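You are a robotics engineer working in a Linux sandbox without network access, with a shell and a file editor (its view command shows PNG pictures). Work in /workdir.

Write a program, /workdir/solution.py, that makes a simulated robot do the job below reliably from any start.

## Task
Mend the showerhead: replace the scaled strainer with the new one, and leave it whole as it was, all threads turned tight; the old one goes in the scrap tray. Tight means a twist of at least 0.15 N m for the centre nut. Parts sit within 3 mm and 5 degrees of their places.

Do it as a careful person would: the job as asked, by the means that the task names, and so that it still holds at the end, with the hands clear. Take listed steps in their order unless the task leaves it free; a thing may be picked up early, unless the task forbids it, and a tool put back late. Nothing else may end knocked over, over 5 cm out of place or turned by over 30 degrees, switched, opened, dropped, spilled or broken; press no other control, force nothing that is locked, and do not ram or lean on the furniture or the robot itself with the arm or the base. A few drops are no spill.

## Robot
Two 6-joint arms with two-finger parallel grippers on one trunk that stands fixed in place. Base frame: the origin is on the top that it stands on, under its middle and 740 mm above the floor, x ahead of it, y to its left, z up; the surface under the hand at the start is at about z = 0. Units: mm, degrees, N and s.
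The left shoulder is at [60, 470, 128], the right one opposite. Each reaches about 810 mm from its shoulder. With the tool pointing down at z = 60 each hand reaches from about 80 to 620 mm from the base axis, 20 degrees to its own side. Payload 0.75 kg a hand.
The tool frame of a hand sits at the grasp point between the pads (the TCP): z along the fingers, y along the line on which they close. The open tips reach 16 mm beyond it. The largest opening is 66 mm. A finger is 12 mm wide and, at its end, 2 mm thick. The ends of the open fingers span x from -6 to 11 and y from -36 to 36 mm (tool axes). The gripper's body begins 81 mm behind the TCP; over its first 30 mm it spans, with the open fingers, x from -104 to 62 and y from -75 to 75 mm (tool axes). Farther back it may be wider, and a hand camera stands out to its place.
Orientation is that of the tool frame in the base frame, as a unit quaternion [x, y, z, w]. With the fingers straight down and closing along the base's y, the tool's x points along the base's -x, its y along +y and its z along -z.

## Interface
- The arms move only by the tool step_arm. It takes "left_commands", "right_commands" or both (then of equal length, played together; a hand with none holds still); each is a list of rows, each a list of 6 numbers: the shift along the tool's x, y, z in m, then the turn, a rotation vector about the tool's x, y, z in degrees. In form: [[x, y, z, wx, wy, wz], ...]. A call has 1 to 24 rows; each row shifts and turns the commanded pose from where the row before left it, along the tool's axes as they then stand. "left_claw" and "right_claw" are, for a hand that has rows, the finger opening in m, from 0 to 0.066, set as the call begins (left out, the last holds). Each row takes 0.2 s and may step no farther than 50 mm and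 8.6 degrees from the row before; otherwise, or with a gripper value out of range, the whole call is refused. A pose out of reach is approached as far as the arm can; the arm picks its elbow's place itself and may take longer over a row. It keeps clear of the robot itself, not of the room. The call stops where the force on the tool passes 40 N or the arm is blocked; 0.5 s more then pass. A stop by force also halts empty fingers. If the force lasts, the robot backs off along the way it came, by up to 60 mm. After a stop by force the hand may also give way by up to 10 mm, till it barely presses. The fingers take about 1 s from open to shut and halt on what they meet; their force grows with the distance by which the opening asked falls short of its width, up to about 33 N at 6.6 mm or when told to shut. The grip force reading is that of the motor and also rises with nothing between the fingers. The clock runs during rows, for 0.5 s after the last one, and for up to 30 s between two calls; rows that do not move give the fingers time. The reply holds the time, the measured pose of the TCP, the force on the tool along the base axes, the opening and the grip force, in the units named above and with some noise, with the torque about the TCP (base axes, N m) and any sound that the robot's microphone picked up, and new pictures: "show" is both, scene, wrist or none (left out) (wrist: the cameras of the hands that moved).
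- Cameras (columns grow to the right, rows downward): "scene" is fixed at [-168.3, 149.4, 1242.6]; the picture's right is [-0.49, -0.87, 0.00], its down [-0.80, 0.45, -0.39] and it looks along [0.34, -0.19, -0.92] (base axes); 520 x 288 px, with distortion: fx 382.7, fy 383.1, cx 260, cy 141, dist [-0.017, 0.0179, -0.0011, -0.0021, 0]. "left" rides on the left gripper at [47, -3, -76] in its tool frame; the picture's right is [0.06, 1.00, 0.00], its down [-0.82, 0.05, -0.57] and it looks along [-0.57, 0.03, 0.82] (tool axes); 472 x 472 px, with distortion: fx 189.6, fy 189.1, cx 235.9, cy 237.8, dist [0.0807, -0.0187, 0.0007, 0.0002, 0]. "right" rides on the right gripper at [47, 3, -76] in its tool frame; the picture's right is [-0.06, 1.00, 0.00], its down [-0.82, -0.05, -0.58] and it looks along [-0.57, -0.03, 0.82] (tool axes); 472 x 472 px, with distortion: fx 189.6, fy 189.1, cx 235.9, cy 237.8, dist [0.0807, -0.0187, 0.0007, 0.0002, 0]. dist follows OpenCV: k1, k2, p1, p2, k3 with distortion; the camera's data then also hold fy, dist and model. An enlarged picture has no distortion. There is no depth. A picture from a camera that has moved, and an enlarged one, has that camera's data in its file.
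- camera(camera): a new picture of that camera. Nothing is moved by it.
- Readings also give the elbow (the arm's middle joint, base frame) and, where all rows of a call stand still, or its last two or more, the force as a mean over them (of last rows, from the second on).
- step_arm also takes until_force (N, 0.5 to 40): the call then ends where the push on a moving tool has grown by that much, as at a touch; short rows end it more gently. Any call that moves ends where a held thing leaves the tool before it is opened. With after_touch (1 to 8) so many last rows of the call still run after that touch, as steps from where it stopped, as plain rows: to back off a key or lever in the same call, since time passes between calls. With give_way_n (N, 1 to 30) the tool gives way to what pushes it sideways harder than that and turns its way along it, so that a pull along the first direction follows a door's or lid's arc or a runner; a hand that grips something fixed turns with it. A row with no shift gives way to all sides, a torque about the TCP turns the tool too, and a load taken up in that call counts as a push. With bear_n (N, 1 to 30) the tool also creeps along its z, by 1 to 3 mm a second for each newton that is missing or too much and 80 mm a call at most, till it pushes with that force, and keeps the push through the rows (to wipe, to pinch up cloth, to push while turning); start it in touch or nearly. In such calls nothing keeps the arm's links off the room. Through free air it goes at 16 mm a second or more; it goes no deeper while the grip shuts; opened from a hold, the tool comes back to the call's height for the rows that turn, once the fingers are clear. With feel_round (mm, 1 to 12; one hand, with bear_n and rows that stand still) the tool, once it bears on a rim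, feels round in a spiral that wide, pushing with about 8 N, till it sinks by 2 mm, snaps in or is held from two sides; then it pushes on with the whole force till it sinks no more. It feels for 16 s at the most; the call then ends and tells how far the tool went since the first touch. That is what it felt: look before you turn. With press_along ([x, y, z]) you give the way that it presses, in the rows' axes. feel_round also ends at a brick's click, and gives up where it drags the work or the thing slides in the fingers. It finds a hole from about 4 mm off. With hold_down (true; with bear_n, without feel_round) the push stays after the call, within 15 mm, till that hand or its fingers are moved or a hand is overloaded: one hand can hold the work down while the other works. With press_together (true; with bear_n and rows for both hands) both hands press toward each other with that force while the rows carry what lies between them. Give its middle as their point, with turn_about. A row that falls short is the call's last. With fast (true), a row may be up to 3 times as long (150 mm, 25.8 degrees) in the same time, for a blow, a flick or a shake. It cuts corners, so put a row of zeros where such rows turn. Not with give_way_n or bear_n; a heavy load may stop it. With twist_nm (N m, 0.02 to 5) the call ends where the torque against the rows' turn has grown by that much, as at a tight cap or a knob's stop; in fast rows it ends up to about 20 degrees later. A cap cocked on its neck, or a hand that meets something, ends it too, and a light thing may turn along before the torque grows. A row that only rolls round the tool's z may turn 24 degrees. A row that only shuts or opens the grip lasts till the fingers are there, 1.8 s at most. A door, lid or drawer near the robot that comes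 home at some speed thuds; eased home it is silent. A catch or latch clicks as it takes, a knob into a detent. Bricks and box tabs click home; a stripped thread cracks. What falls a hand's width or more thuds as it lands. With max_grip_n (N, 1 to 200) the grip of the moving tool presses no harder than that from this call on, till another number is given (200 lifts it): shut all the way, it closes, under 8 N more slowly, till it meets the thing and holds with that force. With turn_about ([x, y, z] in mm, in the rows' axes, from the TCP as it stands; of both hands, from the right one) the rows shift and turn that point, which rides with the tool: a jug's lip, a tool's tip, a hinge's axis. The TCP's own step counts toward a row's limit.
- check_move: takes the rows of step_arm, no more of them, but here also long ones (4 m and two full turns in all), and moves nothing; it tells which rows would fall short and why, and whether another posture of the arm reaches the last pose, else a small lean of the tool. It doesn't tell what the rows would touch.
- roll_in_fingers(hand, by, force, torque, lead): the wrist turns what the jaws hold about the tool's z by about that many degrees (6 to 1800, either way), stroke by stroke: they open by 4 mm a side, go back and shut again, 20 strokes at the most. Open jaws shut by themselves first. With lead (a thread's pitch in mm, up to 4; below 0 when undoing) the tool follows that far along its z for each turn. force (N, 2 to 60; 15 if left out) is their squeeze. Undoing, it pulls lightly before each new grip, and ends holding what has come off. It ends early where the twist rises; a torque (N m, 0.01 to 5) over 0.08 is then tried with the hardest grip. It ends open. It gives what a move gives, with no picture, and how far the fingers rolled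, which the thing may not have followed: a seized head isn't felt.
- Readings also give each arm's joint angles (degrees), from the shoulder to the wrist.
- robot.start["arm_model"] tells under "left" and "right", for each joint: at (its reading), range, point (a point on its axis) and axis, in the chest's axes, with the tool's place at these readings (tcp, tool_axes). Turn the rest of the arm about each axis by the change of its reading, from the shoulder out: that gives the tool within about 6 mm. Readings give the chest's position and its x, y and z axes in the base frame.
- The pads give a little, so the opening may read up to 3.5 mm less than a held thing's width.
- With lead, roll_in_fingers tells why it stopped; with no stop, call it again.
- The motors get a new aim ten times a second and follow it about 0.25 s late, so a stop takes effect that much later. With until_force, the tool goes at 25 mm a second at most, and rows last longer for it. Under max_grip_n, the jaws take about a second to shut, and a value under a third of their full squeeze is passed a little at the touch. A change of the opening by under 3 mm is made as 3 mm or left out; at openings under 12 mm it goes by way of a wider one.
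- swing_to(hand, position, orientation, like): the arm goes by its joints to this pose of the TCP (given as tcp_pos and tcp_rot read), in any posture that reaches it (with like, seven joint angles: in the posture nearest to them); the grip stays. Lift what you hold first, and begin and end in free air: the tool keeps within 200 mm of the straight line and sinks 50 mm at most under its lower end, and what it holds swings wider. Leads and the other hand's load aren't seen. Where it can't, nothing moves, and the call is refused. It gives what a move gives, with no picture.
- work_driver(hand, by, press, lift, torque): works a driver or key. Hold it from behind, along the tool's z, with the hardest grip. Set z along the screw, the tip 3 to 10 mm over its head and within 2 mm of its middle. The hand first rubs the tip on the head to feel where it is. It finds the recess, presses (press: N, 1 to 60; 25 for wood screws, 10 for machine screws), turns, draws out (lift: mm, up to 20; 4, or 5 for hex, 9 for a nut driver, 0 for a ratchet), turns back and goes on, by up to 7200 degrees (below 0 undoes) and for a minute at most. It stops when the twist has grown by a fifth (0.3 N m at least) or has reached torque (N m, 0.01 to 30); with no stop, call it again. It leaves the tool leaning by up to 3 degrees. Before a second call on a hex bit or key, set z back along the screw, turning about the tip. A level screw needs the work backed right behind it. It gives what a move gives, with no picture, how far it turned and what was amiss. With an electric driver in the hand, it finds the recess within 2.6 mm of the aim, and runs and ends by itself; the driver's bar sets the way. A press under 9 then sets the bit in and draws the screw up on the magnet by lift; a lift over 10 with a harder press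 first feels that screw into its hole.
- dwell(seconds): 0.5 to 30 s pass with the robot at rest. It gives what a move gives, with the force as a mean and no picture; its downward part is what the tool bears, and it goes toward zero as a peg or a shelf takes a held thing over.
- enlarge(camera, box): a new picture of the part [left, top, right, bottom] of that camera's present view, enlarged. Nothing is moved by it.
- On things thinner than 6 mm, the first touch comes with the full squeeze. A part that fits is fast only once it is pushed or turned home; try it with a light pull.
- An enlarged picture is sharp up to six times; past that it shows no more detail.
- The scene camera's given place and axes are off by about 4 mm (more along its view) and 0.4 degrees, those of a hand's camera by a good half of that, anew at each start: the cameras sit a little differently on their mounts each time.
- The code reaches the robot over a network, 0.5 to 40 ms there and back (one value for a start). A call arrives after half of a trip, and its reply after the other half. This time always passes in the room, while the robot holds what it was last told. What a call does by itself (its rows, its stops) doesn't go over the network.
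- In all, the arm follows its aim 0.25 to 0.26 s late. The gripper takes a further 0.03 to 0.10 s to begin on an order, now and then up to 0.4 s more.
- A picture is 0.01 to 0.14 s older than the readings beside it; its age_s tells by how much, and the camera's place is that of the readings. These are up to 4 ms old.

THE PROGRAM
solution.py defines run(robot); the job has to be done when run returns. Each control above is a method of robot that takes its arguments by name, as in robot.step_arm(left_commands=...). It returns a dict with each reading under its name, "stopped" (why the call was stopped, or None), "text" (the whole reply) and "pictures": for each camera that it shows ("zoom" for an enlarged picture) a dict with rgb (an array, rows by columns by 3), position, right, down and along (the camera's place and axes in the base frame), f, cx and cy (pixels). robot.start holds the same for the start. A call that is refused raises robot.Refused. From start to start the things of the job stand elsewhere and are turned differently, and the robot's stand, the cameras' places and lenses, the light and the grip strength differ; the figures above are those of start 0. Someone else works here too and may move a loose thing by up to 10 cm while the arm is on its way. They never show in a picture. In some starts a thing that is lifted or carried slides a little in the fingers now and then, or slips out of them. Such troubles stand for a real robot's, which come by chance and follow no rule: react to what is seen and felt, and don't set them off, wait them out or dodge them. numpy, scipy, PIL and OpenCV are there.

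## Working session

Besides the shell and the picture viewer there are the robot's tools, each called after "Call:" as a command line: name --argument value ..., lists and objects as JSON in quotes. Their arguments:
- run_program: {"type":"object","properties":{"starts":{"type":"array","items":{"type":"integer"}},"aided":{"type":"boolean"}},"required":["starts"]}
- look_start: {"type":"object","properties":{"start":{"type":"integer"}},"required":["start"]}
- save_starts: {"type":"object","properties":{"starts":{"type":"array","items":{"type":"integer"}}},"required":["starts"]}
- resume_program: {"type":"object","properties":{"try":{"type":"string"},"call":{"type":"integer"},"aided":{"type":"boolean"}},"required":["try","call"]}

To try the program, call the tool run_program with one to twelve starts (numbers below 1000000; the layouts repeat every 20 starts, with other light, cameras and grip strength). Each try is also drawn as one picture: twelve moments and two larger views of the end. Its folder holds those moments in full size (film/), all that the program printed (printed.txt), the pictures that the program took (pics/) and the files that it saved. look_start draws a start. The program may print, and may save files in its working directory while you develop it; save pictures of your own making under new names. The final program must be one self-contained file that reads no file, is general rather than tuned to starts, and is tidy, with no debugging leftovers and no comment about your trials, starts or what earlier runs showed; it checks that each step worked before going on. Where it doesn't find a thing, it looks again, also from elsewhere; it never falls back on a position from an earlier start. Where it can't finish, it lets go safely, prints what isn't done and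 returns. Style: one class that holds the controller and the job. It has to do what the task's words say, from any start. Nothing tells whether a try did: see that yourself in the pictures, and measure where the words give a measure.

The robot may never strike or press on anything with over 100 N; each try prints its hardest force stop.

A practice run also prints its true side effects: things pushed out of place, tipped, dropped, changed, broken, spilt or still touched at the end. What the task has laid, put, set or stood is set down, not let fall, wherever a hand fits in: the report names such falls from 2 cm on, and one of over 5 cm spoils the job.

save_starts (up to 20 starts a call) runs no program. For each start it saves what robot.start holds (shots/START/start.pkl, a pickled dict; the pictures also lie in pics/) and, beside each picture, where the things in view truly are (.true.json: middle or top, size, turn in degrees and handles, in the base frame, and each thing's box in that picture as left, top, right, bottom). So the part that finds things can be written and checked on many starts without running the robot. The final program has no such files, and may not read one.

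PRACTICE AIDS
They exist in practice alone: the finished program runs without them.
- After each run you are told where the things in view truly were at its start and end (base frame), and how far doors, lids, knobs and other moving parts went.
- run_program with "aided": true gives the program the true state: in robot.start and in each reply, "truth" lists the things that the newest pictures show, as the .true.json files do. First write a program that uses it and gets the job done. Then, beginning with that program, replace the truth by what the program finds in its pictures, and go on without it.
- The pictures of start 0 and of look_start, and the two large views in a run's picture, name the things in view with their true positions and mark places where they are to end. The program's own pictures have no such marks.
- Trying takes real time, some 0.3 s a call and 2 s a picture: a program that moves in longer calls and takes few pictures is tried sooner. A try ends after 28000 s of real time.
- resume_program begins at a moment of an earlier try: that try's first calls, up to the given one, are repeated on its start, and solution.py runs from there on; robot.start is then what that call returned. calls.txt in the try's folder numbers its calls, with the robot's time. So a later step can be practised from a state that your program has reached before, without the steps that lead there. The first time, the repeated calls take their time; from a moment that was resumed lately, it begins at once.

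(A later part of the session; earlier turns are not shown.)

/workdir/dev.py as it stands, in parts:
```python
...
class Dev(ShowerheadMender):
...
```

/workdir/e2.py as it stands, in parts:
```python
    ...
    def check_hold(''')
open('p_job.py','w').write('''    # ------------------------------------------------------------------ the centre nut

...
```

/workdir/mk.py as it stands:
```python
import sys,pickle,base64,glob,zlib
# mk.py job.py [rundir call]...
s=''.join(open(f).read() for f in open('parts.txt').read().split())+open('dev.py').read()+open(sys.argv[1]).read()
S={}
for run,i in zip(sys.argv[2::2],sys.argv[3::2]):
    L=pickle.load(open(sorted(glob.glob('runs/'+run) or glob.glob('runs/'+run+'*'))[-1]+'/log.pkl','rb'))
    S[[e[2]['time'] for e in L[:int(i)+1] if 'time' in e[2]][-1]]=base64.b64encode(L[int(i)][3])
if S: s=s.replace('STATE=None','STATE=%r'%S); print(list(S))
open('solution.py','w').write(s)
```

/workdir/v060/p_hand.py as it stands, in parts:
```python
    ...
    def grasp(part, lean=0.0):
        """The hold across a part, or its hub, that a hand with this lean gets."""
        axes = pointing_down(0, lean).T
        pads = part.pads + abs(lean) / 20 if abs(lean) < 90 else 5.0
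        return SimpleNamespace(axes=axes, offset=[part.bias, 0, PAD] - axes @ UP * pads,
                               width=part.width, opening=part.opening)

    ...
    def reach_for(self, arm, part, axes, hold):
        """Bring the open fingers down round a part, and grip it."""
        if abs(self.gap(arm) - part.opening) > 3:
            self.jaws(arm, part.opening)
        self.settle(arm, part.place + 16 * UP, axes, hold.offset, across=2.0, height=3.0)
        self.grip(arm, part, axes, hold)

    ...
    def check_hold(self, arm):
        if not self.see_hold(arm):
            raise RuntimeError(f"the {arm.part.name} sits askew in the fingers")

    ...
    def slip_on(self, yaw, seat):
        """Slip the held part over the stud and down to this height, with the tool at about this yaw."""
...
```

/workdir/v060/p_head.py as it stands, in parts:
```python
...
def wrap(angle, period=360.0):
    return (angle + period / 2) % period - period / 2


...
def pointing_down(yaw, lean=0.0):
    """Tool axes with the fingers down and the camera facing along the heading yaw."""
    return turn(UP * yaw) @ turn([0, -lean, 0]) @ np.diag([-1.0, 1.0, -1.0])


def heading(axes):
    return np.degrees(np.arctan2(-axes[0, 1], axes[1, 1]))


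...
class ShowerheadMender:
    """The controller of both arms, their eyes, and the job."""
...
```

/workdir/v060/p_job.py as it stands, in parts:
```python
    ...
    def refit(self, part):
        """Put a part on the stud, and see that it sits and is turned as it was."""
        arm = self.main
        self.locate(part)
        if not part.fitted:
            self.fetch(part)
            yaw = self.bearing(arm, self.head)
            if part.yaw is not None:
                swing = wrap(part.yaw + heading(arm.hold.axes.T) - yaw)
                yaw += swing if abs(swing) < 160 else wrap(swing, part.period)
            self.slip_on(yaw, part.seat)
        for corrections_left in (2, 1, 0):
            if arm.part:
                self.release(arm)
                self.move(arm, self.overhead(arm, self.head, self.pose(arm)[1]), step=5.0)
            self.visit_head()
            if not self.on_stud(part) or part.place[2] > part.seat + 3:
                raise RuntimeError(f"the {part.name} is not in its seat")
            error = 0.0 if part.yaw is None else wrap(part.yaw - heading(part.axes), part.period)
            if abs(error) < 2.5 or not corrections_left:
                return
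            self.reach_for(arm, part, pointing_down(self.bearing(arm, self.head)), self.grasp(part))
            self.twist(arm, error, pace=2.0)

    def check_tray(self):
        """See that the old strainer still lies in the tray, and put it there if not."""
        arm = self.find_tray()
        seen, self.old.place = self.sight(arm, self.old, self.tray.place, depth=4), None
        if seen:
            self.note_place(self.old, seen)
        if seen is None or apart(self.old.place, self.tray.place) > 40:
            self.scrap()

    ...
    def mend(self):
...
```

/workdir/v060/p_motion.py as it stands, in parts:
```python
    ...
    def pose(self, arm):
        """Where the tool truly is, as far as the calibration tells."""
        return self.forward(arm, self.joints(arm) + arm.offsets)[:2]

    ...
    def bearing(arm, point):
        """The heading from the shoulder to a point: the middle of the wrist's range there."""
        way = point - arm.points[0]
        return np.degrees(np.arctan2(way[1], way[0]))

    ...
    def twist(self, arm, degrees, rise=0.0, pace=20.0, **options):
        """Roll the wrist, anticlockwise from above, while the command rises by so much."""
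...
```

Call:
run_program --starts '[130,131,132,133,134,135,136,137,138,139]'

```text
start 130: the program ran to its end; ended at 890 s after 585 calls; force stops 0; side effects: none; picture: runs/060_start130/film.png
truly, at the start (base frame, mm): new strainer middle [413.0, 215.0, 18.0], turned 99.0 degrees; spray plate middle [315.0, 60.0, 97.0], turned -90.0 degrees; centre nut middle [315.0, 60.0, 112.0], turned -90.0 degrees; scrap tray top [395.0, -140.0, 15.0], turned -90.0 degrees; scrap tray middle [395.0, -140.0, 24.0], turned -90.0 degrees; showerhead middle [315.0, 60.0, 63.0], turned -90.0 degrees; showerhead work board middle [325.0, 60.0, 6.0], turned -90.0 degrees; showerhead leaflet middle [587.0, 42.0, 133.0], turned -90.0 degrees
truly, at the end (base frame, mm): new strainer middle [315.0, 60.0, 70.0], turned 91.0 degrees; water spreader middle [315.0, 60.0, 83.0], turned -89.0 degrees; spray plate middle [315.0, 60.0, 97.0], turned -90.0 degrees; centre nut middle [315.0, 60.0, 112.0], turned 180.0 degrees; scaled strainer middle [392.0, -142.0, 22.0], turned 49.0 degrees; scrap tray top [395.0, -140.0, 15.0], turned -90.0 degrees; scrap tray middle [395.0, -140.0, 24.0], turned -90.0 degrees; showerhead middle [315.0, 60.0, 63.0], turned -90.0 degrees
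The centre nut takes a twist of 0.30 N m.
The showerhead is mended.

start 131: the program ran to its end; ended at 912 s after 610 calls; force stops 0; side effects: none; picture: runs/060_start131/film.png
truly, at the start (base frame, mm): new strainer middle [422.0, 123.0, 18.0], turned 82.0 degrees; spray plate middle [315.0, 10.0, 97.0], turned -90.0 degrees; centre nut middle [315.0, 10.0, 112.0], turned -90.0 degrees; scrap tray top [395.0, -190.0, 15.0], turned -90.0 degrees; scrap tray middle [395.0, -190.0, 24.0], turned -90.0 degrees; showerhead middle [315.0, 10.0, 63.0], turned -90.0 degrees; showerhead work board middle [325.0, 10.0, 6.0], turned -90.0 degrees; showerhead leaflet middle [598.0, -29.0, 133.0], turned -89.0 degrees
truly, at the end (base frame, mm): new strainer middle [314.0, 11.0, 70.0], turned 81.0 degrees; water spreader middle [315.0, 11.0, 83.0], turned -90.0 degrees; spray plate middle [314.0, 11.0, 97.0], turned -90.0 degrees; centre nut middle [315.0, 11.0, 112.0], turned 0.0 degrees; scaled strainer middle [391.0, -189.0, 22.0], turned 62.0 degrees; scrap tray top [395.0, -190.0, 15.0], turned -90.0 degrees; scrap tray middle [395.0, -190.0, 24.0], turned -90.0 degrees
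The centre nut takes a twist of 0.27 N m.
The showerhead is mended.

start 132: the program ran to its end; ended at 929 s after 634 calls; force stops 0; side effects: none; picture: runs/060_start132/film.png
truly, at the start (base frame, mm): new strainer middle [255.0, 116.0, 18.0], turned 151.0 degrees; spray plate middle [315.0, 10.0, 97.0], turned -90.0 degrees; centre nut middle [315.0, 10.0, 112.0], turned -90.0 degrees; scrap tray top [395.0, -190.0, 15.0], turned -90.0 degrees; showerhead middle [315.0, 10.0, 63.0], turned -90.0 degrees; scrap tray middle [395.0, -190.0, 24.0], turned -90.0 degrees; showerhead work board middle [325.0, 10.0, 6.0], turned -90.0 degrees; showerhead leaflet middle [591.0, 88.0, 133.0], turned -89.0 degrees
truly, at the end (base frame, mm): new strainer middle [314.0, 11.0, 70.0], turned -165.0 degrees; water spreader middle [315.0, 11.0, 83.0], turned -86.0 degrees; spray plate middle [314.0, 10.0, 97.0], turned -90.0 degrees; centre nut middle [315.0, 11.0, 112.0], turned -75.0 degrees; scaled strainer middle [393.0, -192.0, 22.0], turned 46.0 degrees; scrap tray top [395.0, -190.0, 15.0], turned -90.0 degrees; scrap tray middle [395.0, -190.0, 24.0], turned -90.0 degrees
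The centre nut takes a twist of 0.27 N m.
The showerhead is mended.

start 133: the program ran to its end; ended at 1004 s after 649 calls; force stops 0; side effects: none; picture: runs/060_start133/film.png
truly, at the start (base frame, mm): new strainer middle [440.0, 136.0, 18.0], turned -94.0 degrees; spray plate middle [315.0, 110.0, 97.0], turned -90.0 degrees; centre nut middle [315.0, 110.0, 112.0], turned -90.0 degrees; scrap tray top [395.0, -90.0, 15.0], turned -90.0 degrees; scrap tray middle [395.0, -90.0, 24.0], turned -90.0 degrees; showerhead middle [315.0, 110.0, 63.0], turned -90.0 degrees; showerhead work board middle [325.0, 110.0, 6.0], turned -90.0 degrees; showerhead leaflet middle [594.0, 113.0, 133.0], turned -89.0 degrees
truly, at the end (base frame, mm): new strainer middle [315.0, 110.0, 70.0], turned -19.0 degrees; water spreader middle [315.0, 109.0, 83.0], turned -89.0 degrees; spray plate middle [315.0, 110.0, 97.0], turned -90.0 degrees; centre nut middle [315.0, 110.0, 112.0], turned -174.0 degrees; scaled strainer middle [395.0, -90.0, 22.0], turned -146.0 degrees; scrap tray top [395.0, -90.0, 15.0], turned -90.0 degrees; showerhead middle [315.0, 110.0, 63.0], turned -90.0 degrees; showerhead work board middle [325.0, 110.0, 6.0], turned -90.0 degrees; scrap tray middle [395.0, -90.0, 24.0], turned -90.0 degrees
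The centre nut takes a twist of 0.27 N m.
The showerhead is mended.

start 134: the program ran to its end; ended at 921 s after 624 calls; force stops 0; side effects: none; picture: runs/060_start134/film.png
truly, at the start (base frame, mm): new strainer middle [492.0, 150.0, 18.0], turned -160.0 degrees; spray plate middle [365.0, 110.0, 97.0], turned -90.0 degrees; centre nut middle [365.0, 110.0, 112.0], turned -90.0 degrees; scrap tray top [445.0, -90.0, 15.0], turned -90.0 degrees; showerhead middle [365.0, 110.0, 63.0], turned -90.0 degrees; scrap tray middle [445.0, -90.0, 24.0], turned -90.0 degrees; showerhead work board middle [375.0, 110.0, 6.0], turned -90.0 degrees; showerhead leaflet middle [647.0, 122.0, 133.0], turned -91.0 degrees
truly, at the end (base frame, mm): new strainer middle [366.0, 109.0, 70.0], turned -163.0 degrees; water spreader middle [365.0, 109.0, 83.0], turned -90.0 degrees; spray plate middle [365.0, 109.0, 97.0], turned -92.0 degrees; centre nut middle [365.0, 109.0, 112.0], turned 146.0 degrees; scaled strainer middle [445.0, -91.0, 22.0], turned 174.0 degrees; scrap tray top [445.0, -90.0, 15.0], turned -90.0 degrees; showerhead middle [365.0, 109.0, 63.0], turned -90.0 degrees; showerhead work board middle [375.0, 110.0, 6.0], turned -90.0 degrees
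Trouble: stopped in row 11 (left hand): the held thing left the tool; the commanded pose is now the measured one.
Trouble: the new strainer is not where it was.
Trouble: the new strainer is not where it was.
The centre nut takes a twist of 0.28 N m.
The showerhead is mended.

start 135: the program ran to its end; ended at 971 s after 630 calls; force stops 0; side effects: none; picture: runs/060_start135/film.png
truly, at the start (base frame, mm): new strainer middle [398.0, 227.0, 18.0], turned -11.0 degrees; spray plate middle [365.0, -40.0, 97.0], turned -90.0 degrees; centre nut middle [365.0, -40.0, 112.0], turned -90.0 degrees; scrap tray top [445.0, -240.0, 15.0], turned -90.0 degrees; showerhead middle [365.0, -40.0, 63.0], turned -90.0 degrees; showerhead work board middle [375.0, -40.0, 6.0], turned -90.0 degrees; scrap tray middle [445.0, -240.0, 24.0], turned -90.0 degrees; showerhead leaflet middle [647.0, 19.0, 133.0], turned -91.0 degrees
truly, at the end (base frame, mm): new strainer middle [364.0, -41.0, 70.0], turned 127.0 degrees; spray plate middle [364.0, -40.0, 97.0], turned -91.0 degrees; centre nut middle [364.0, -41.0, 112.0], turned 161.0 degrees; scaled strainer middle [440.0, -239.0, 22.0], turned -113.0 degrees; scrap tray top [445.0, -240.0, 15.0], turned -90.0 degrees; scrap tray middle [445.0, -240.0, 24.0], turned -90.0 degrees
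The centre nut takes a twist of 0.27 N m.
The showerhead is mended.

start 136: the program ran to its end; ended at 861 s after 612 calls; force stops 0; side effects: none; picture: runs/060_start136/film.png
truly, at the start (base frame, mm): new strainer middle [383.0, 141.0, 18.0], turned 106.0 degrees; spray plate middle [365.0, -90.0, 97.0], turned -90.0 degrees; centre nut middle [365.0, -90.0, 112.0], turned -90.0 degrees; scrap tray top [445.0, -290.0, 15.0], turned -90.0 degrees; scrap tray middle [445.0, -290.0, 24.0], turned -90.0 degrees; showerhead middle [365.0, -90.0, 63.0], turned -90.0 degrees; showerhead work board middle [375.0, -90.0, 6.0], turned -90.0 degrees; showerhead leaflet middle [644.0, -128.0, 133.0], turned -88.0 degrees
truly, at the end (base frame, mm): new strainer middle [364.0, -91.0, 70.0], turned 25.0 degrees; spray plate middle [364.0, -90.0, 97.0], turned -92.0 degrees; centre nut middle [364.0, -90.0, 112.0], turned 156.0 degrees; scaled strainer middle [443.0, -290.0, 22.0], turned -116.0 degrees; scrap tray top [445.0, -290.0, 15.0], turned -90.0 degrees; scrap tray middle [445.0, -290.0, 24.0], turned -90.0 degrees; showerhead middle [364.0, -90.0, 63.0], turned -90.0 degrees; showerhead work board middle [375.0, -90.0, 6.0], turned -90.0 degrees
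Trouble: the spray plate is not where it was.
The centre nut takes a twist of 0.19 N m.
The centre nut takes a twist of 0.29 N m.
The showerhead is mended.

start 137: the program ran to its end; ended at 909 s after 619 calls; force stops 0; side effects: none; picture: runs/060_start137/film.png
truly, at the start (base frame, mm): new strainer middle [308.0, 227.0, 18.0], turned -94.0 degrees; spray plate middle [365.0, 110.0, 97.0], turned -90.0 degrees; centre nut middle [365.0, 110.0, 112.0], turned -90.0 degrees; scrap tray top [445.0, -90.0, 15.0], turned -90.0 degrees; scrap tray middle [445.0, -90.0, 24.0], turned -90.0 degrees; showerhead middle [365.0, 110.0, 63.0], turned -90.0 degrees; showerhead work board middle [375.0, 110.0, 6.0], turned -90.0 degrees; showerhead leaflet middle [650.0, 104.0, 133.0], turned -89.0 degrees
truly, at the end (base frame, mm): new strainer middle [365.0, 110.0, 70.0], turned -115.0 degrees; water spreader middle [365.0, 110.0, 83.0], turned -90.0 degrees; spray plate middle [366.0, 110.0, 97.0], turned -90.0 degrees; centre nut middle [365.0, 110.0, 112.0], turned -138.0 degrees; scaled strainer middle [445.0, -91.0, 22.0], turned -179.0 degrees; scrap tray top [445.0, -90.0, 15.0], turned -90.0 degrees; showerhead middle [365.0, 110.0, 63.0], turned -90.0 degrees; showerhead work board middle [375.0, 110.0, 6.0], turned -90.0 degrees
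Trouble: the scaled strainer is not where it was.
The centre nut takes a twist of 0.32 N m.
The showerhead is mended.

start 138: the program ran to its end; ended at 905 s after 612 calls; force stops 0; side effects: none; picture: runs/060_start138/film.png
truly, at the start (base frame, mm): new strainer middle [417.0, 332.0, 18.0], turned 38.0 degrees; spray plate middle [265.0, 60.0, 97.0], turned -90.0 degrees; centre nut middle [265.0, 60.0, 112.0], turned -90.0 degrees; scrap tray top [345.0, -140.0, 15.0], turned -90.0 degrees; scrap tray middle [345.0, -140.0, 24.0], turned -90.0 degrees; showerhead middle [265.0, 60.0, 63.0], turned -90.0 degrees; showerhead work board middle [275.0, 60.0, 6.0], turned -90.0 degrees; showerhead leaflet middle [549.0, 77.0, 133.0], turned -89.0 degrees
truly, at the end (base frame, mm): water spreader middle [265.0, 59.0, 83.0], turned -91.0 degrees; spray plate middle [266.0, 59.0, 97.0], turned -91.0 degrees; centre nut middle [265.0, 59.0, 112.0], turned 88.0 degrees; scaled strainer middle [344.0, -142.0, 22.0], turned -27.0 degrees; scrap tray top [345.0, -140.0, 15.0], turned -90.0 degrees; scrap tray middle [345.0, -140.0, 24.0], turned -90.0 degrees; showerhead middle [265.0, 59.0, 63.0], turned -90.0 degrees; showerhead work board middle [275.0, 60.0, 6.0], turned -90.0 degrees
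Trouble: the new strainer is not where it was.
The centre nut takes a twist of 0.31 N m.
The showerhead is mended.

start 139: the program ran to its end; ended at 926 s after 621 calls; force stops 0; side effects: none; picture: runs/060_start139/film.png
truly, at the start (base frame, mm): new strainer middle [378.0, 190.0, 18.0], turned 93.0 degrees; spray plate middle [365.0, -40.0, 97.0], turned -90.0 degrees; centre nut middle [365.0, -40.0, 112.0], turned -90.0 degrees; scrap tray top [445.0, -240.0, 15.0], turned -90.0 degrees; showerhead middle [365.0, -40.0, 63.0], turned -90.0 degrees; scrap tray middle [445.0, -240.0, 24.0], turned -90.0 degrees; showerhead work board middle [375.0, -40.0, 6.0], turned -90.0 degrees; showerhead leaflet middle [645.0, -40.0, 133.0], turned -90.0 degrees
truly, at the end (base frame, mm): new strainer middle [364.0, -40.0, 70.0], turned -124.0 degrees; spray plate middle [365.0, -41.0, 97.0], turned -91.0 degrees; centre nut middle [365.0, -40.0, 112.0], turned 98.0 degrees; scaled strainer middle [444.0, -239.0, 22.0], turned -143.0 degrees; scrap tray top [445.0, -240.0, 15.0], turned -90.0 degrees; scrap tray middle [445.0, -240.0, 24.0], turned -90.0 degrees
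The centre nut takes a twist of 0.28 N m.
The showerhead is mended.
```

View /workdir/runs/060_start134/film.png

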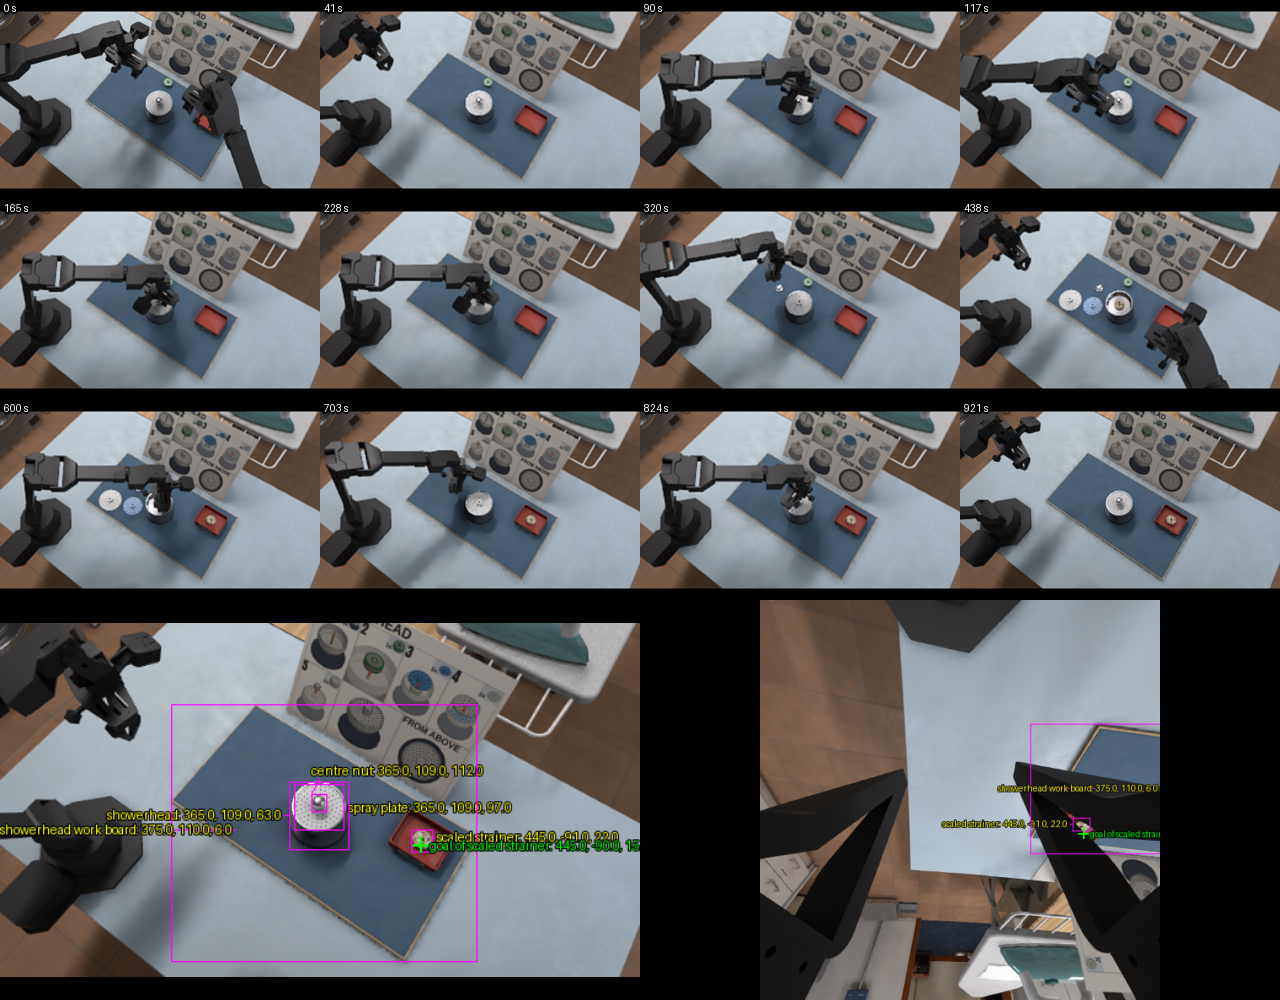

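```bash
cd /workdir && ls runs/060_start134 && ls runs/060_start134/pics | head -5 && ls runs/060_start134/pics | wc -l && grep -n -i -E "left the tool|thud|crack|sound|heard" runs/060_start13*/calls.txt | cut -c1-260; sed -n 1,5p runs/060_start134/calls.txt | cut -c1-250
```

```text
calls.txt
film
film.png
pics
printed.txt
solution.py
000_left.json
000_left.png
000_right.json
000_right.png
000_scene.json
308
1 2.6 s step_arm
2 4.7 s step_arm
3 4.7 s camera
4 4.8 s enlarge
5 4.8 s enlarge
```

```bash
cd /workdir && ls runs/060_start135/film && python3 - <<'E'
import glob,cv2,numpy as np
rows=[]
for s in (135,136,138,139):
    F=sorted(glob.glob(f'runs/060_start{s}/film/*'))[:12]
    ims=[cv2.resize(cv2.imread(f),(480,266)) for f in (F[7],F[8],F[11])]
    r=np.hstack(ims); cv2.putText(r,str(s),(5,20),0,0.7,(0,255,255),2); rows.append(r)
cv2.imwrite('check060.png',np.vstack(rows))
E
cmp solution.py v060/solution.py && cmp solution.py runs/060_start134/solution.py && echo same
```

```text
00_0s.png
01_46s.png
02_83s.png
03_123s.png
04_180s.png
05_251s.png
06_310s.png
07_427s.png
08_587s.png
09_764s.png
10_848s.png
11_971s.png
same
```

View /workdir/check060.png

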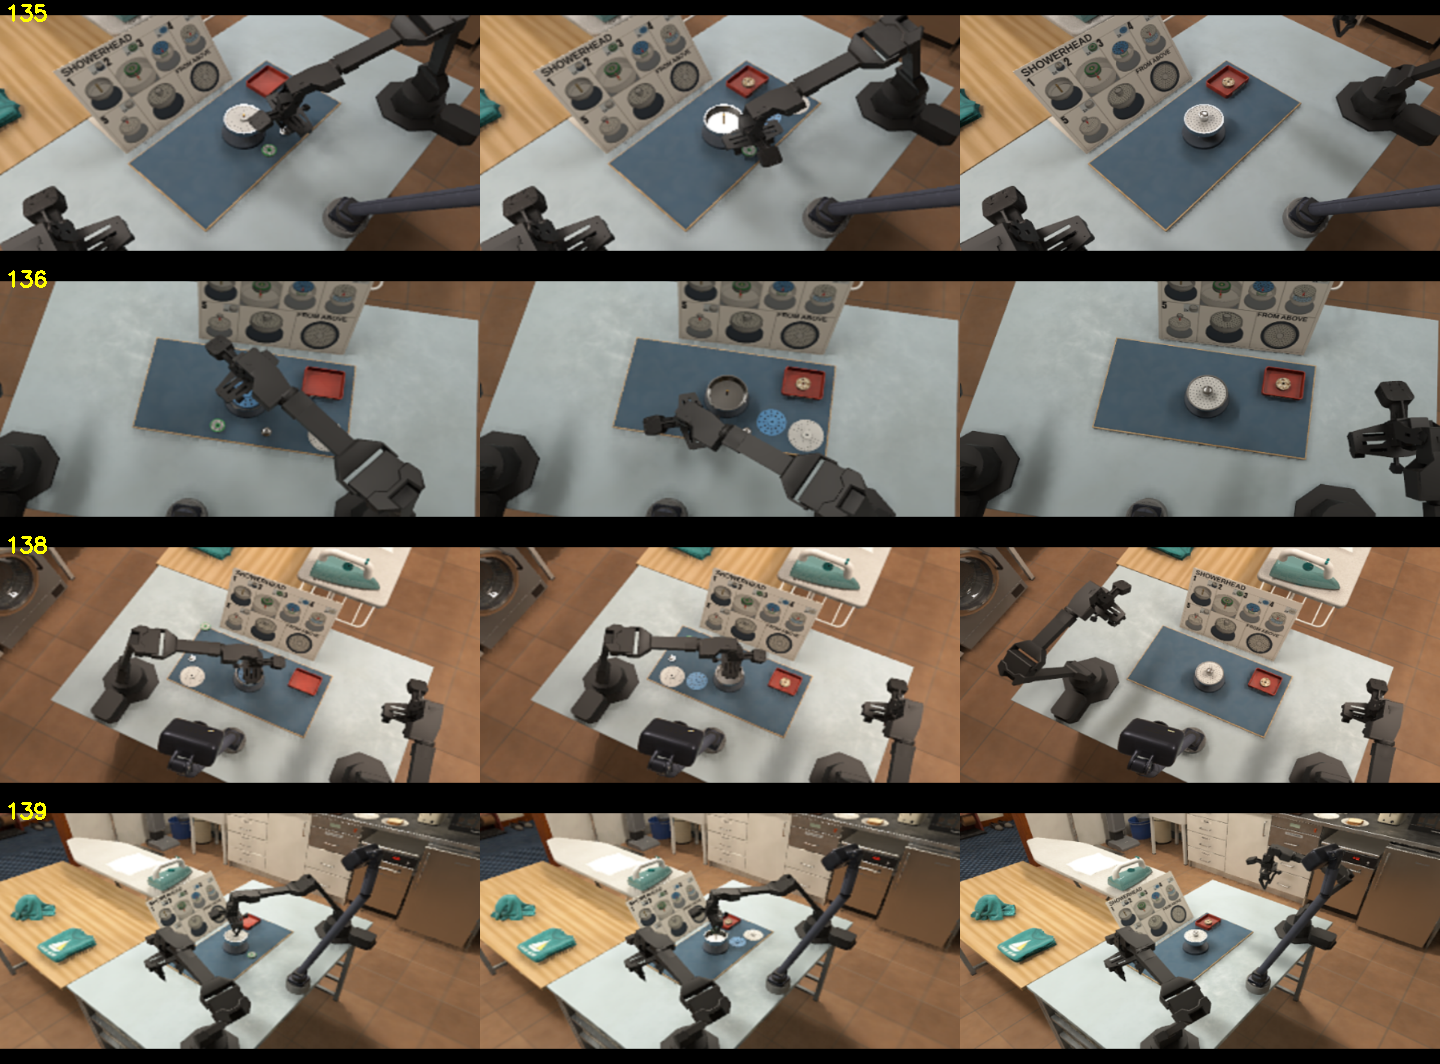

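Call:
run_program --starts '[140,141,142,143,144,145,146,147,148,149]'

```text
start 140: the program ran to its end; ended at 830 s after 570 calls; force stops 0; side effects: none; picture: runs/061_start140/film.png
truly, at the start (base frame, mm): new strainer middle [292.0, 85.0, 18.0], turned 152.0 degrees; spray plate middle [265.0, -40.0, 97.0], turned -90.0 degrees; centre nut middle [265.0, -40.0, 112.0], turned -90.0 degrees; scrap tray top [345.0, -240.0, 15.0], turned -90.0 degrees; showerhead middle [265.0, -40.0, 63.0], turned -90.0 degrees; showerhead leaflet middle [539.0, -29.0, 133.0], turned -90.0 degrees; showerhead work board middle [275.0, -40.0, 6.0], turned -90.0 degrees; scrap tray middle [345.0, -240.0, 24.0], turned -90.0 degrees
truly, at the end (base frame, mm): new strainer middle [265.0, -40.0, 70.0], turned -74.0 degrees; spray plate middle [265.0, -39.0, 97.0], turned -91.0 degrees; centre nut middle [265.0, -40.0, 112.0], turned 157.0 degrees; scaled strainer middle [342.0, -241.0, 22.0], turned -130.0 degrees; scrap tray top [345.0, -240.0, 15.0], turned -90.0 degrees; scrap tray middle [345.0, -240.0, 24.0], turned -90.0 degrees
The centre nut takes a twist of 0.30 N m.
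The showerhead is mended.

start 141: the program ran to its end; ended at 1112 s after 732 calls; force stops 0; side effects: none; picture: runs/061_start141/film.png
truly, at the start (base frame, mm): new strainer middle [344.0, 207.0, 18.0], turned -54.0 degrees; spray plate middle [315.0, 10.0, 97.0], turned -90.0 degrees; centre nut middle [315.0, 10.0, 112.0], turned -90.0 degrees; scrap tray top [395.0, -190.0, 15.0], turned -90.0 degrees; scrap tray middle [395.0, -190.0, 24.0], turned -90.0 degrees; showerhead middle [315.0, 10.0, 63.0], turned -90.0 degrees; showerhead work board middle [325.0, 10.0, 6.0], turned -90.0 degrees; showerhead leaflet middle [599.0, -3.0, 133.0], turned -89.0 degrees
truly, at the end (base frame, mm): new strainer middle [314.0, 10.0, 70.0], turned -72.0 degrees; water spreader middle [314.0, 10.0, 83.0], turned -90.0 degrees; spray plate middle [315.0, 9.0, 97.0], turned -90.0 degrees; centre nut middle [315.0, 10.0, 112.0], turned 180.0 degrees; scaled strainer middle [395.0, -190.0, 22.0], turned 32.0 degrees; scrap tray top [395.0, -190.0, 15.0], turned -90.0 degrees; scrap tray middle [395.0, -190.0, 24.0], turned -90.0 degrees
The centre nut takes a twist of 0.04 N m.
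The centre nut takes a twist of 0.33 N m.
The showerhead is mended.

start 142: the program ran to its end; ended at 977 s after 648 calls; force stops 0; side effects: none; picture: runs/061_start142/film.png
truly, at the start (base frame, mm): new strainer middle [344.0, 132.0, 18.0], turned -56.0 degrees; spray plate middle [265.0, -40.0, 97.0], turned -90.0 degrees; centre nut middle [265.0, -40.0, 112.0], turned -90.0 degrees; scrap tray top [345.0, -240.0, 15.0], turned -90.0 degrees; scrap tray middle [345.0, -240.0, 24.0], turned -90.0 degrees; showerhead middle [265.0, -40.0, 63.0], turned -90.0 degrees; showerhead leaflet middle [547.0, 11.0, 133.0], turned -92.0 degrees; showerhead work board middle [275.0, -40.0, 6.0], turned -90.0 degrees
truly, at the end (base frame, mm): new strainer middle [265.0, -41.0, 70.0], turned 55.0 degrees; spray plate middle [265.0, -40.0, 97.0], turned -91.0 degrees; centre nut middle [265.0, -40.0, 112.0], turned 172.0 degrees; scaled strainer middle [342.0, -242.0, 22.0], turned -144.0 degrees; scrap tray top [345.0, -240.0, 15.0], turned -90.0 degrees; scrap tray middle [345.0, -240.0, 24.0], turned -90.0 degrees; showerhead middle [265.0, -40.0, 63.0], turned -90.0 degrees
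Trouble: the centre nut is not where it was.
The centre nut takes a twist of 0.30 N m.
The showerhead is mended.

start 143: the program ran to its end; ended at 1280 s after 799 calls; force stops 0; side effects: none; picture: runs/061_start143/film.png
truly, at the start (base frame, mm): new strainer middle [321.0, 81.0, 18.0], turned 136.0 degrees; spray plate middle [315.0, -40.0, 97.0], turned -90.0 degrees; centre nut middle [315.0, -40.0, 112.0], turned -90.0 degrees; scrap tray top [395.0, -240.0, 15.0], turned -90.0 degrees; showerhead middle [315.0, -40.0, 63.0], turned -90.0 degrees; showerhead work board middle [325.0, -40.0, 6.0], turned -90.0 degrees; scrap tray middle [395.0, -240.0, 24.0], turned -90.0 degrees; showerhead leaflet middle [600.0, -71.0, 133.0], turned -91.0 degrees
truly, at the end (base frame, mm): new strainer middle [315.0, -41.0, 70.0], turned -71.0 degrees; water spreader middle [316.0, -40.0, 83.0], turned -31.0 degrees; spray plate middle [315.0, -40.0, 97.0], turned -92.0 degrees; centre nut middle [315.0, -40.0, 112.0], turned 30.0 degrees; scaled strainer middle [390.0, -240.0, 22.0], turned -143.0 degrees; scrap tray top [395.0, -240.0, 15.0], turned -90.0 degrees; scrap tray middle [395.0, -240.0, 24.0], turned -90.0 degrees
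Trouble: stopped in row 6 (right hand): the held thing left the tool; the commanded pose is now the measured one.
The centre nut takes a twist of 0.30 N m.
The showerhead is mended.

start 144: the program ran to its end; ended at 838 s after 583 calls; force stops 0; side effects: none; picture: runs/061_start144/film.png
truly, at the start (base frame, mm): new strainer middle [485.0, -4.0, 18.0], turned -71.0 degrees; spray plate middle [365.0, -40.0, 97.0], turned -90.0 degrees; centre nut middle [365.0, -40.0, 112.0], turned -90.0 degrees; scrap tray top [445.0, -240.0, 15.0], turned -90.0 degrees; showerhead middle [365.0, -40.0, 63.0], turned -90.0 degrees; scrap tray middle [445.0, -240.0, 24.0], turned -90.0 degrees; showerhead work board middle [375.0, -40.0, 6.0], turned -90.0 degrees; showerhead leaflet middle [647.0, -69.0, 133.0], turned -89.0 degrees
truly, at the end (base frame, mm): new strainer middle [365.0, -40.0, 70.0], turned -126.0 degrees; spray plate middle [365.0, -40.0, 97.0], turned -92.0 degrees; centre nut middle [365.0, -40.0, 112.0], turned 158.0 degrees; scaled strainer middle [443.0, -241.0, 22.0], turned -134.0 degrees; scrap tray top [445.0, -240.0, 15.0], turned -90.0 degrees; scrap tray middle [445.0, -240.0, 24.0], turned -90.0 degrees
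The centre nut takes a twist of 0.27 N m.
The showerhead is mended.

start 145: the program ran to its end; ended at 815 s after 563 calls; force stops 0; side effects: none; picture: runs/061_start145/film.png
truly, at the start (base frame, mm): new strainer middle [346.0, 156.0, 18.0], turned -145.0 degrees; spray plate middle [315.0, -90.0, 97.0], turned -90.0 degrees; centre nut middle [315.0, -90.0, 112.0], turned -90.0 degrees; scrap tray top [395.0, -290.0, 15.0], turned -90.0 degrees; showerhead middle [315.0, -90.0, 63.0], turned -90.0 degrees; showerhead work board middle [325.0, -90.0, 6.0], turned -90.0 degrees; scrap tray middle [395.0, -290.0, 24.0], turned -90.0 degrees; showerhead leaflet middle [597.0, -85.0, 133.0], turned -91.0 degrees
truly, at the end (base frame, mm): new strainer middle [315.0, -90.0, 70.0], turned -111.0 degrees; spray plate middle [314.0, -90.0, 97.0], turned -91.0 degrees; centre nut middle [315.0, -90.0, 112.0], turned 160.0 degrees; scaled strainer middle [394.0, -291.0, 22.0], turned -117.0 degrees; scrap tray top [395.0, -290.0, 15.0], turned -90.0 degrees; scrap tray middle [395.0, -290.0, 24.0], turned -90.0 degrees; showerhead middle [315.0, -90.0, 63.0], turned -90.0 degrees; showerhead work board middle [325.0, -90.0, 6.0], turned -90.0 degrees
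The centre nut takes a twist of 0.27 N m.
The showerhead is mended.

start 146: the program ran to its end; ended at 997 s after 653 calls; force stops 0; side effects: none; picture: runs/061_start146/film.png
truly, at the start (base frame, mm): new strainer middle [384.0, 199.0, 18.0], turned -81.0 degrees; spray plate middle [265.0, -40.0, 97.0], turned -90.0 degrees; centre nut middle [265.0, -40.0, 112.0], turned -90.0 degrees; scrap tray top [345.0, -240.0, 15.0], turned -90.0 degrees; showerhead middle [265.0, -40.0, 63.0], turned -90.0 degrees; scrap tray middle [345.0, -240.0, 24.0], turned -90.0 degrees; showerhead work board middle [275.0, -40.0, 6.0], turned -90.0 degrees; showerhead leaflet middle [540.0, -56.0, 133.0], turned -89.0 degrees
truly, at the end (base frame, mm): new strainer middle [265.0, -41.0, 70.0], turned 63.0 degrees; spray plate middle [264.0, -40.0, 97.0], turned -90.0 degrees; centre nut middle [264.0, -40.0, 112.0], turned 156.0 degrees; scaled strainer middle [341.0, -240.0, 22.0], turned -130.0 degrees; scrap tray top [345.0, -240.0, 15.0], turned -90.0 degrees; scrap tray middle [345.0, -240.0, 24.0], turned -90.0 degrees
Trouble: the spray plate is not where it was.
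The centre nut takes a twist of 0.27 N m.
The showerhead is mended.

start 147: the program ran to its end; ended at 997 s after 679 calls; force stops 0; side effects: none; picture: runs/061_start147/film.png
truly, at the start (base frame, mm): new strainer middle [344.0, 105.0, 18.0], turned -176.0 degrees; spray plate middle [365.0, 10.0, 97.0], turned -90.0 degrees; centre nut middle [365.0, 10.0, 112.0], turned -90.0 degrees; scrap tray top [445.0, -190.0, 15.0], turned -90.0 degrees; showerhead middle [365.0, 10.0, 63.0], turned -90.0 degrees; scrap tray middle [445.0, -190.0, 24.0], turned -90.0 degrees; showerhead work board middle [375.0, 10.0, 6.0], turned -90.0 degrees; showerhead leaflet middle [641.0, -10.0, 133.0], turned -89.0 degrees
truly, at the end (base frame, mm): new strainer middle [365.0, 9.0, 70.0], turned 45.0 degrees; water spreader middle [366.0, 9.0, 83.0], turned -89.0 degrees; spray plate middle [365.0, 9.0, 97.0], turned -89.0 degrees; centre nut middle [365.0, 10.0, 112.0], turned -116.0 degrees; scaled strainer middle [444.0, -192.0, 22.0], turned 18.0 degrees; scrap tray top [445.0, -190.0, 15.0], turned -90.0 degrees; scrap tray middle [445.0, -190.0, 24.0], turned -90.0 degrees
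The centre nut takes a twist of 0.10 N m.
The centre nut takes a twist of 0.27 N m.
The showerhead is mended.

start 148: the program ran to its end; ended at 1190 s after 772 calls; force stops 0; side effects: none; picture: runs/061_start148/film.png
truly, at the start (base frame, mm): new strainer middle [460.0, 299.0, 18.0], turned -125.0 degrees; spray plate middle [365.0, 10.0, 97.0], turned -90.0 degrees; centre nut middle [365.0, 10.0, 112.0], turned -90.0 degrees; scrap tray top [445.0, -190.0, 15.0], turned -90.0 degrees; showerhead middle [365.0, 10.0, 63.0], turned -90.0 degrees; showerhead work board middle [375.0, 10.0, 6.0], turned -90.0 degrees; scrap tray middle [445.0, -190.0, 24.0], turned -90.0 degrees; showerhead leaflet middle [655.0, -93.0, 133.0], turned -90.0 degrees
truly, at the end (base frame, mm): new strainer middle [364.0, 11.0, 70.0], turned -129.0 degrees; water spreader middle [365.0, 11.0, 83.0], turned -80.0 degrees; spray plate middle [365.0, 10.0, 97.0], turned -90.0 degrees; centre nut middle [365.0, 10.0, 112.0], turned -178.0 degrees; scaled strainer middle [440.0, -193.0, 22.0], turned 19.0 degrees; scrap tray top [445.0, -190.0, 15.0], turned -90.0 degrees; scrap tray middle [445.0, -190.0, 24.0], turned -90.0 degrees
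The centre nut takes a twist of 0.30 N m.
The showerhead is mended.

start 149: the program ran to its end; ended at 998 s after 646 calls; force stops 0; side effects: none; picture: runs/061_start149/film.png
truly, at the start (base frame, mm): new strainer middle [293.0, 343.0, 18.0], turned -33.0 degrees; spray plate middle [215.0, 60.0, 97.0], turned -90.0 degrees; centre nut middle [215.0, 60.0, 112.0], turned -90.0 degrees; scrap tray top [295.0, -140.0, 15.0], turned -90.0 degrees; showerhead leaflet middle [503.0, 139.0, 133.0], turned -91.0 degrees; showerhead middle [215.0, 60.0, 63.0], turned -90.0 degrees; scrap tray middle [295.0, -140.0, 24.0], turned -90.0 degrees; showerhead work board middle [225.0, 60.0, 6.0], turned -90.0 degrees
truly, at the end (base frame, mm): new strainer middle [215.0, 59.0, 70.0], turned -145.0 degrees; water spreader middle [215.0, 59.0, 83.0], turned -90.0 degrees; spray plate middle [215.0, 59.0, 97.0], turned -90.0 degrees; centre nut middle [215.0, 60.0, 112.0], turned -99.0 degrees; scaled strainer middle [295.0, -139.0, 22.0], turned 7.0 degrees; scrap tray top [295.0, -140.0, 15.0], turned -90.0 degrees; scrap tray middle [295.0, -140.0, 24.0], turned -90.0 degrees; showerhead leaflet middle [503.0, 139.0, 133.0], turned -91.0 degrees; showerhead middle [215.0, 60.0, 63.0], turned -90.0 degrees
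The centre nut takes a twist of 0.30 N m.
The showerhead is mended.
```

```bash
cd /workdir; python3 - <<'E'
import glob,cv2,numpy as np,os
F=sorted(glob.glob('runs/061_start148/pics/*.png'))
print(len(F),[os.path.basename(f) for f in F[-8:]])
L=[l.split() for l in open('runs/061_start148/calls.txt')]
print(''.join({'step_arm':'s','camera':'C','enlarge':'e','dwell':'d'}.get(l[3],'?')+(f'[{l[0]}]' if int(l[0])%50==0 else '') for l in L))
sel=F[-170:]
ims=[]
for f in sel:
    im=cv2.resize(cv2.imread(f),(110,110),interpolation=cv2.INTER_AREA); cv2.putText(im,os.path.basename(f)[:3],(2,12),0,0.45,(0,255,255),1); ims.append(im)
cv2.imwrite('m148.png',np.vstack([np.hstack(ims[i:i+17]) for i in range(0,170,17)]))
E
```

```text
166 ['729_zoom.png', '742_zoom.png', '743_zoom.png', '797_zoom.png', '798_zoom.png', '826_right.png', '828_right.png', '829_zoom.png']
ssCeeeeesCeeeeesCeeeeesCesesesessessesesseeesesess[50]essesesessessesssCsCssCsCeeeeesCeesCsCsCsCsseseess[100]sssssssssssssssssseessssssssssssssseesssssssssssee[150]sssssssssssssseesssssssssseessssssssssseesssssssss[200]ssssssssssseesssssssssssssssssssssssssssseesssssss[250]sssssssssseesssesesssssessCseesssssssssssesssesess[300]sssessCseessssssssesssesssesssssesssCsCssCseesssss[350]ssesssesesssssessssssesessssssssssssssessssesessss[400]sesssessesessssssessesessssssssessssssssseesessese[450]ssssssessesessssssessssssseesssssssssssseessssssss[500]sssssssssssseesessesesssssssssssessessessssessssss[550]eesessesesssssssssssssessessessssssesssssseessssss[600]ssssseesssssssssssssssssssseessssssssssssssssseess[650]ssssssseesssssssssssseesssssssssssseesssssssssssss[700]sssssssssssssssssssssssssssssssssssssseessssssssss[750]sssssssssssssssssCsCesTraceback (most recent call last):
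  File "<stdin>", line 10, in <module>
    return _nx.concatenate(arrs, 0, dtype=dtype, casting=casting)
           ~~~~~~~~~~~~~~~^^^^^^^^^^^^^^^^^^^^^^^^^^^^^^^^^^^^^^^
ValueError: all the input array dimensions except for the concatenation axis must match exactly, but along dimension 1, the array at index 0 has size 1870 and the array at index 9 has size 1430
```

View /workdir/m148.png

```text
The path /workdir/m148.png does not exist. Please provide a valid path.
```

```bash
cd /workdir && python3 - <<'E'
import glob,cv2,numpy as np,os
F=sorted(glob.glob('runs/061_start148/pics/*.png'))
sel=[f for f in F if 450<int(os.path.basename(f)[:3])<610][:32]
ims=[]
for f in sel:
    im=cv2.resize(cv2.imread(f),(200,200),interpolation=cv2.INTER_AREA); cv2.putText(im,os.path.basename(f)[:3],(2,14),0,0.55,(0,255,255),1); ims.append(im)
ims+=[np.zeros_like(ims[0])]*(-len(ims)%8)
cv2.imwrite('m148.png',np.vstack([np.hstack(ims[i:i+8]) for i in range(0,len(ims),8)]))
E
```

```text
(no output)
```

View /workdir/m148.png

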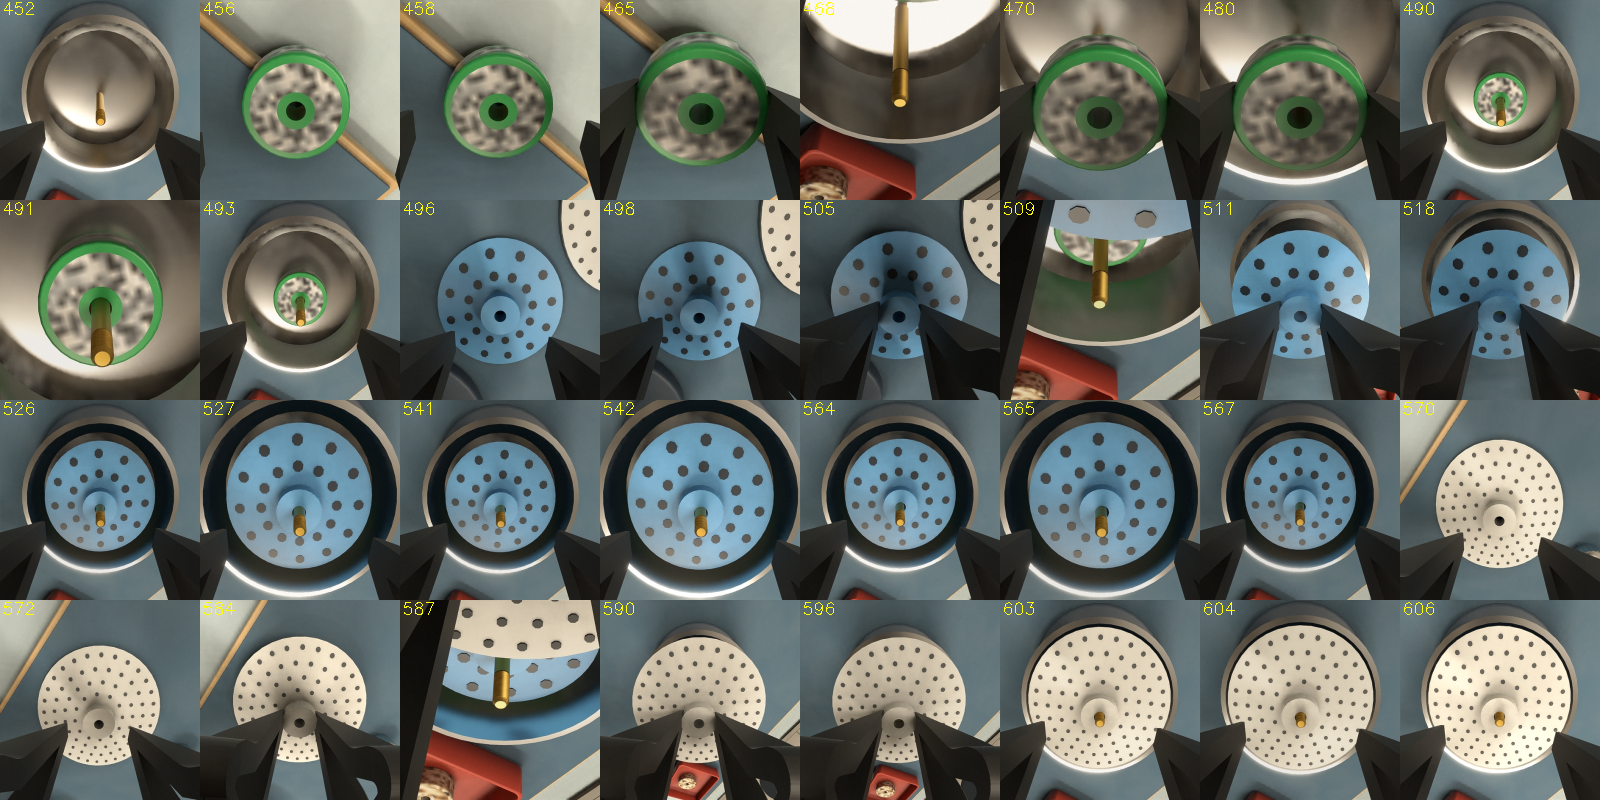

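```bash
cd /workdir && python3 - <<'E'
s=open('p_job.py').read()
old=s[s.index("            error = 0.0 if part.yaw is None"):s.index("    def check_tray")]
new='''            if part.yaw is None or abs(self.misturn(part, part.axes)) < 2.5 or not corrections_left:
                return
            self.reach_for(arm, part, pointing_down(self.bearing(arm, self.head)), self.grasp(part))
            # The grip itself may turn the hub.
            self.check_hold(arm)
            self.twist(arm, -self.misturn(part, self.pose(arm)[1] @ arm.hold.axes), pace=2.0)

    @staticmethod
    def misturn(part, axes):
        """How far the holes of a disc with these axes are turned from where they were."""
        return wrap(heading(axes) - part.yaw, part.period)

'''
open('p_job.py','w').write(s.replace(old,new))
E
cat > jspin.py <<'E'
def spun(b,yaw,seat):
    ShowerheadMender.slip_on(b,yaw+{77.0:-9,90.0:12}.get(seat,0),seat)
Dev.slip_on=spun
def job(b): b.mend()
E
python3 mk.py jspin.py; sed -n '/def refit(/,/def check_tray/p' p_job.py
```

```text
    def refit(self, part):
        """Put a part on the stud, and see that it sits and is turned as it was."""
        arm = self.main
        self.locate(part)
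        if not part.fitted:
            self.fetch(part)
            yaw = self.bearing(arm, self.head)
            if part.yaw is not None:
                swing = wrap(part.yaw + heading(arm.hold.axes.T) - yaw)
                yaw += swing if abs(swing) < 160 else wrap(swing, part.period)
            self.slip_on(yaw, part.seat)
        for corrections_left in (2, 1, 0):
            if arm.part:
                self.release(arm)
                self.move(arm, self.overhead(arm, self.head, self.pose(arm)[1]), step=5.0)
            self.visit_head()
            if not self.on_stud(part) or part.place[2] > part.seat + 3:
                raise RuntimeError(f"the {part.name} is not in its seat")
            if part.yaw is None or abs(self.misturn(part, part.axes)) < 2.5 or not corrections_left:
                return
            self.reach_for(arm, part, pointing_down(self.bearing(arm, self.head)), self.grasp(part))
            # The grip itself may turn the hub.
            self.check_hold(arm)
            self.twist(arm, -self.misturn(part, self.pose(arm)[1] @ arm.hold.axes), pace=2.0)

    @staticmethod
    def misturn(part, axes):
        """How far the holes of a disc with these axes are turned from where they were."""
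        return wrap(heading(axes) - part.yaw, part.period)

    def check_tray(self):
```

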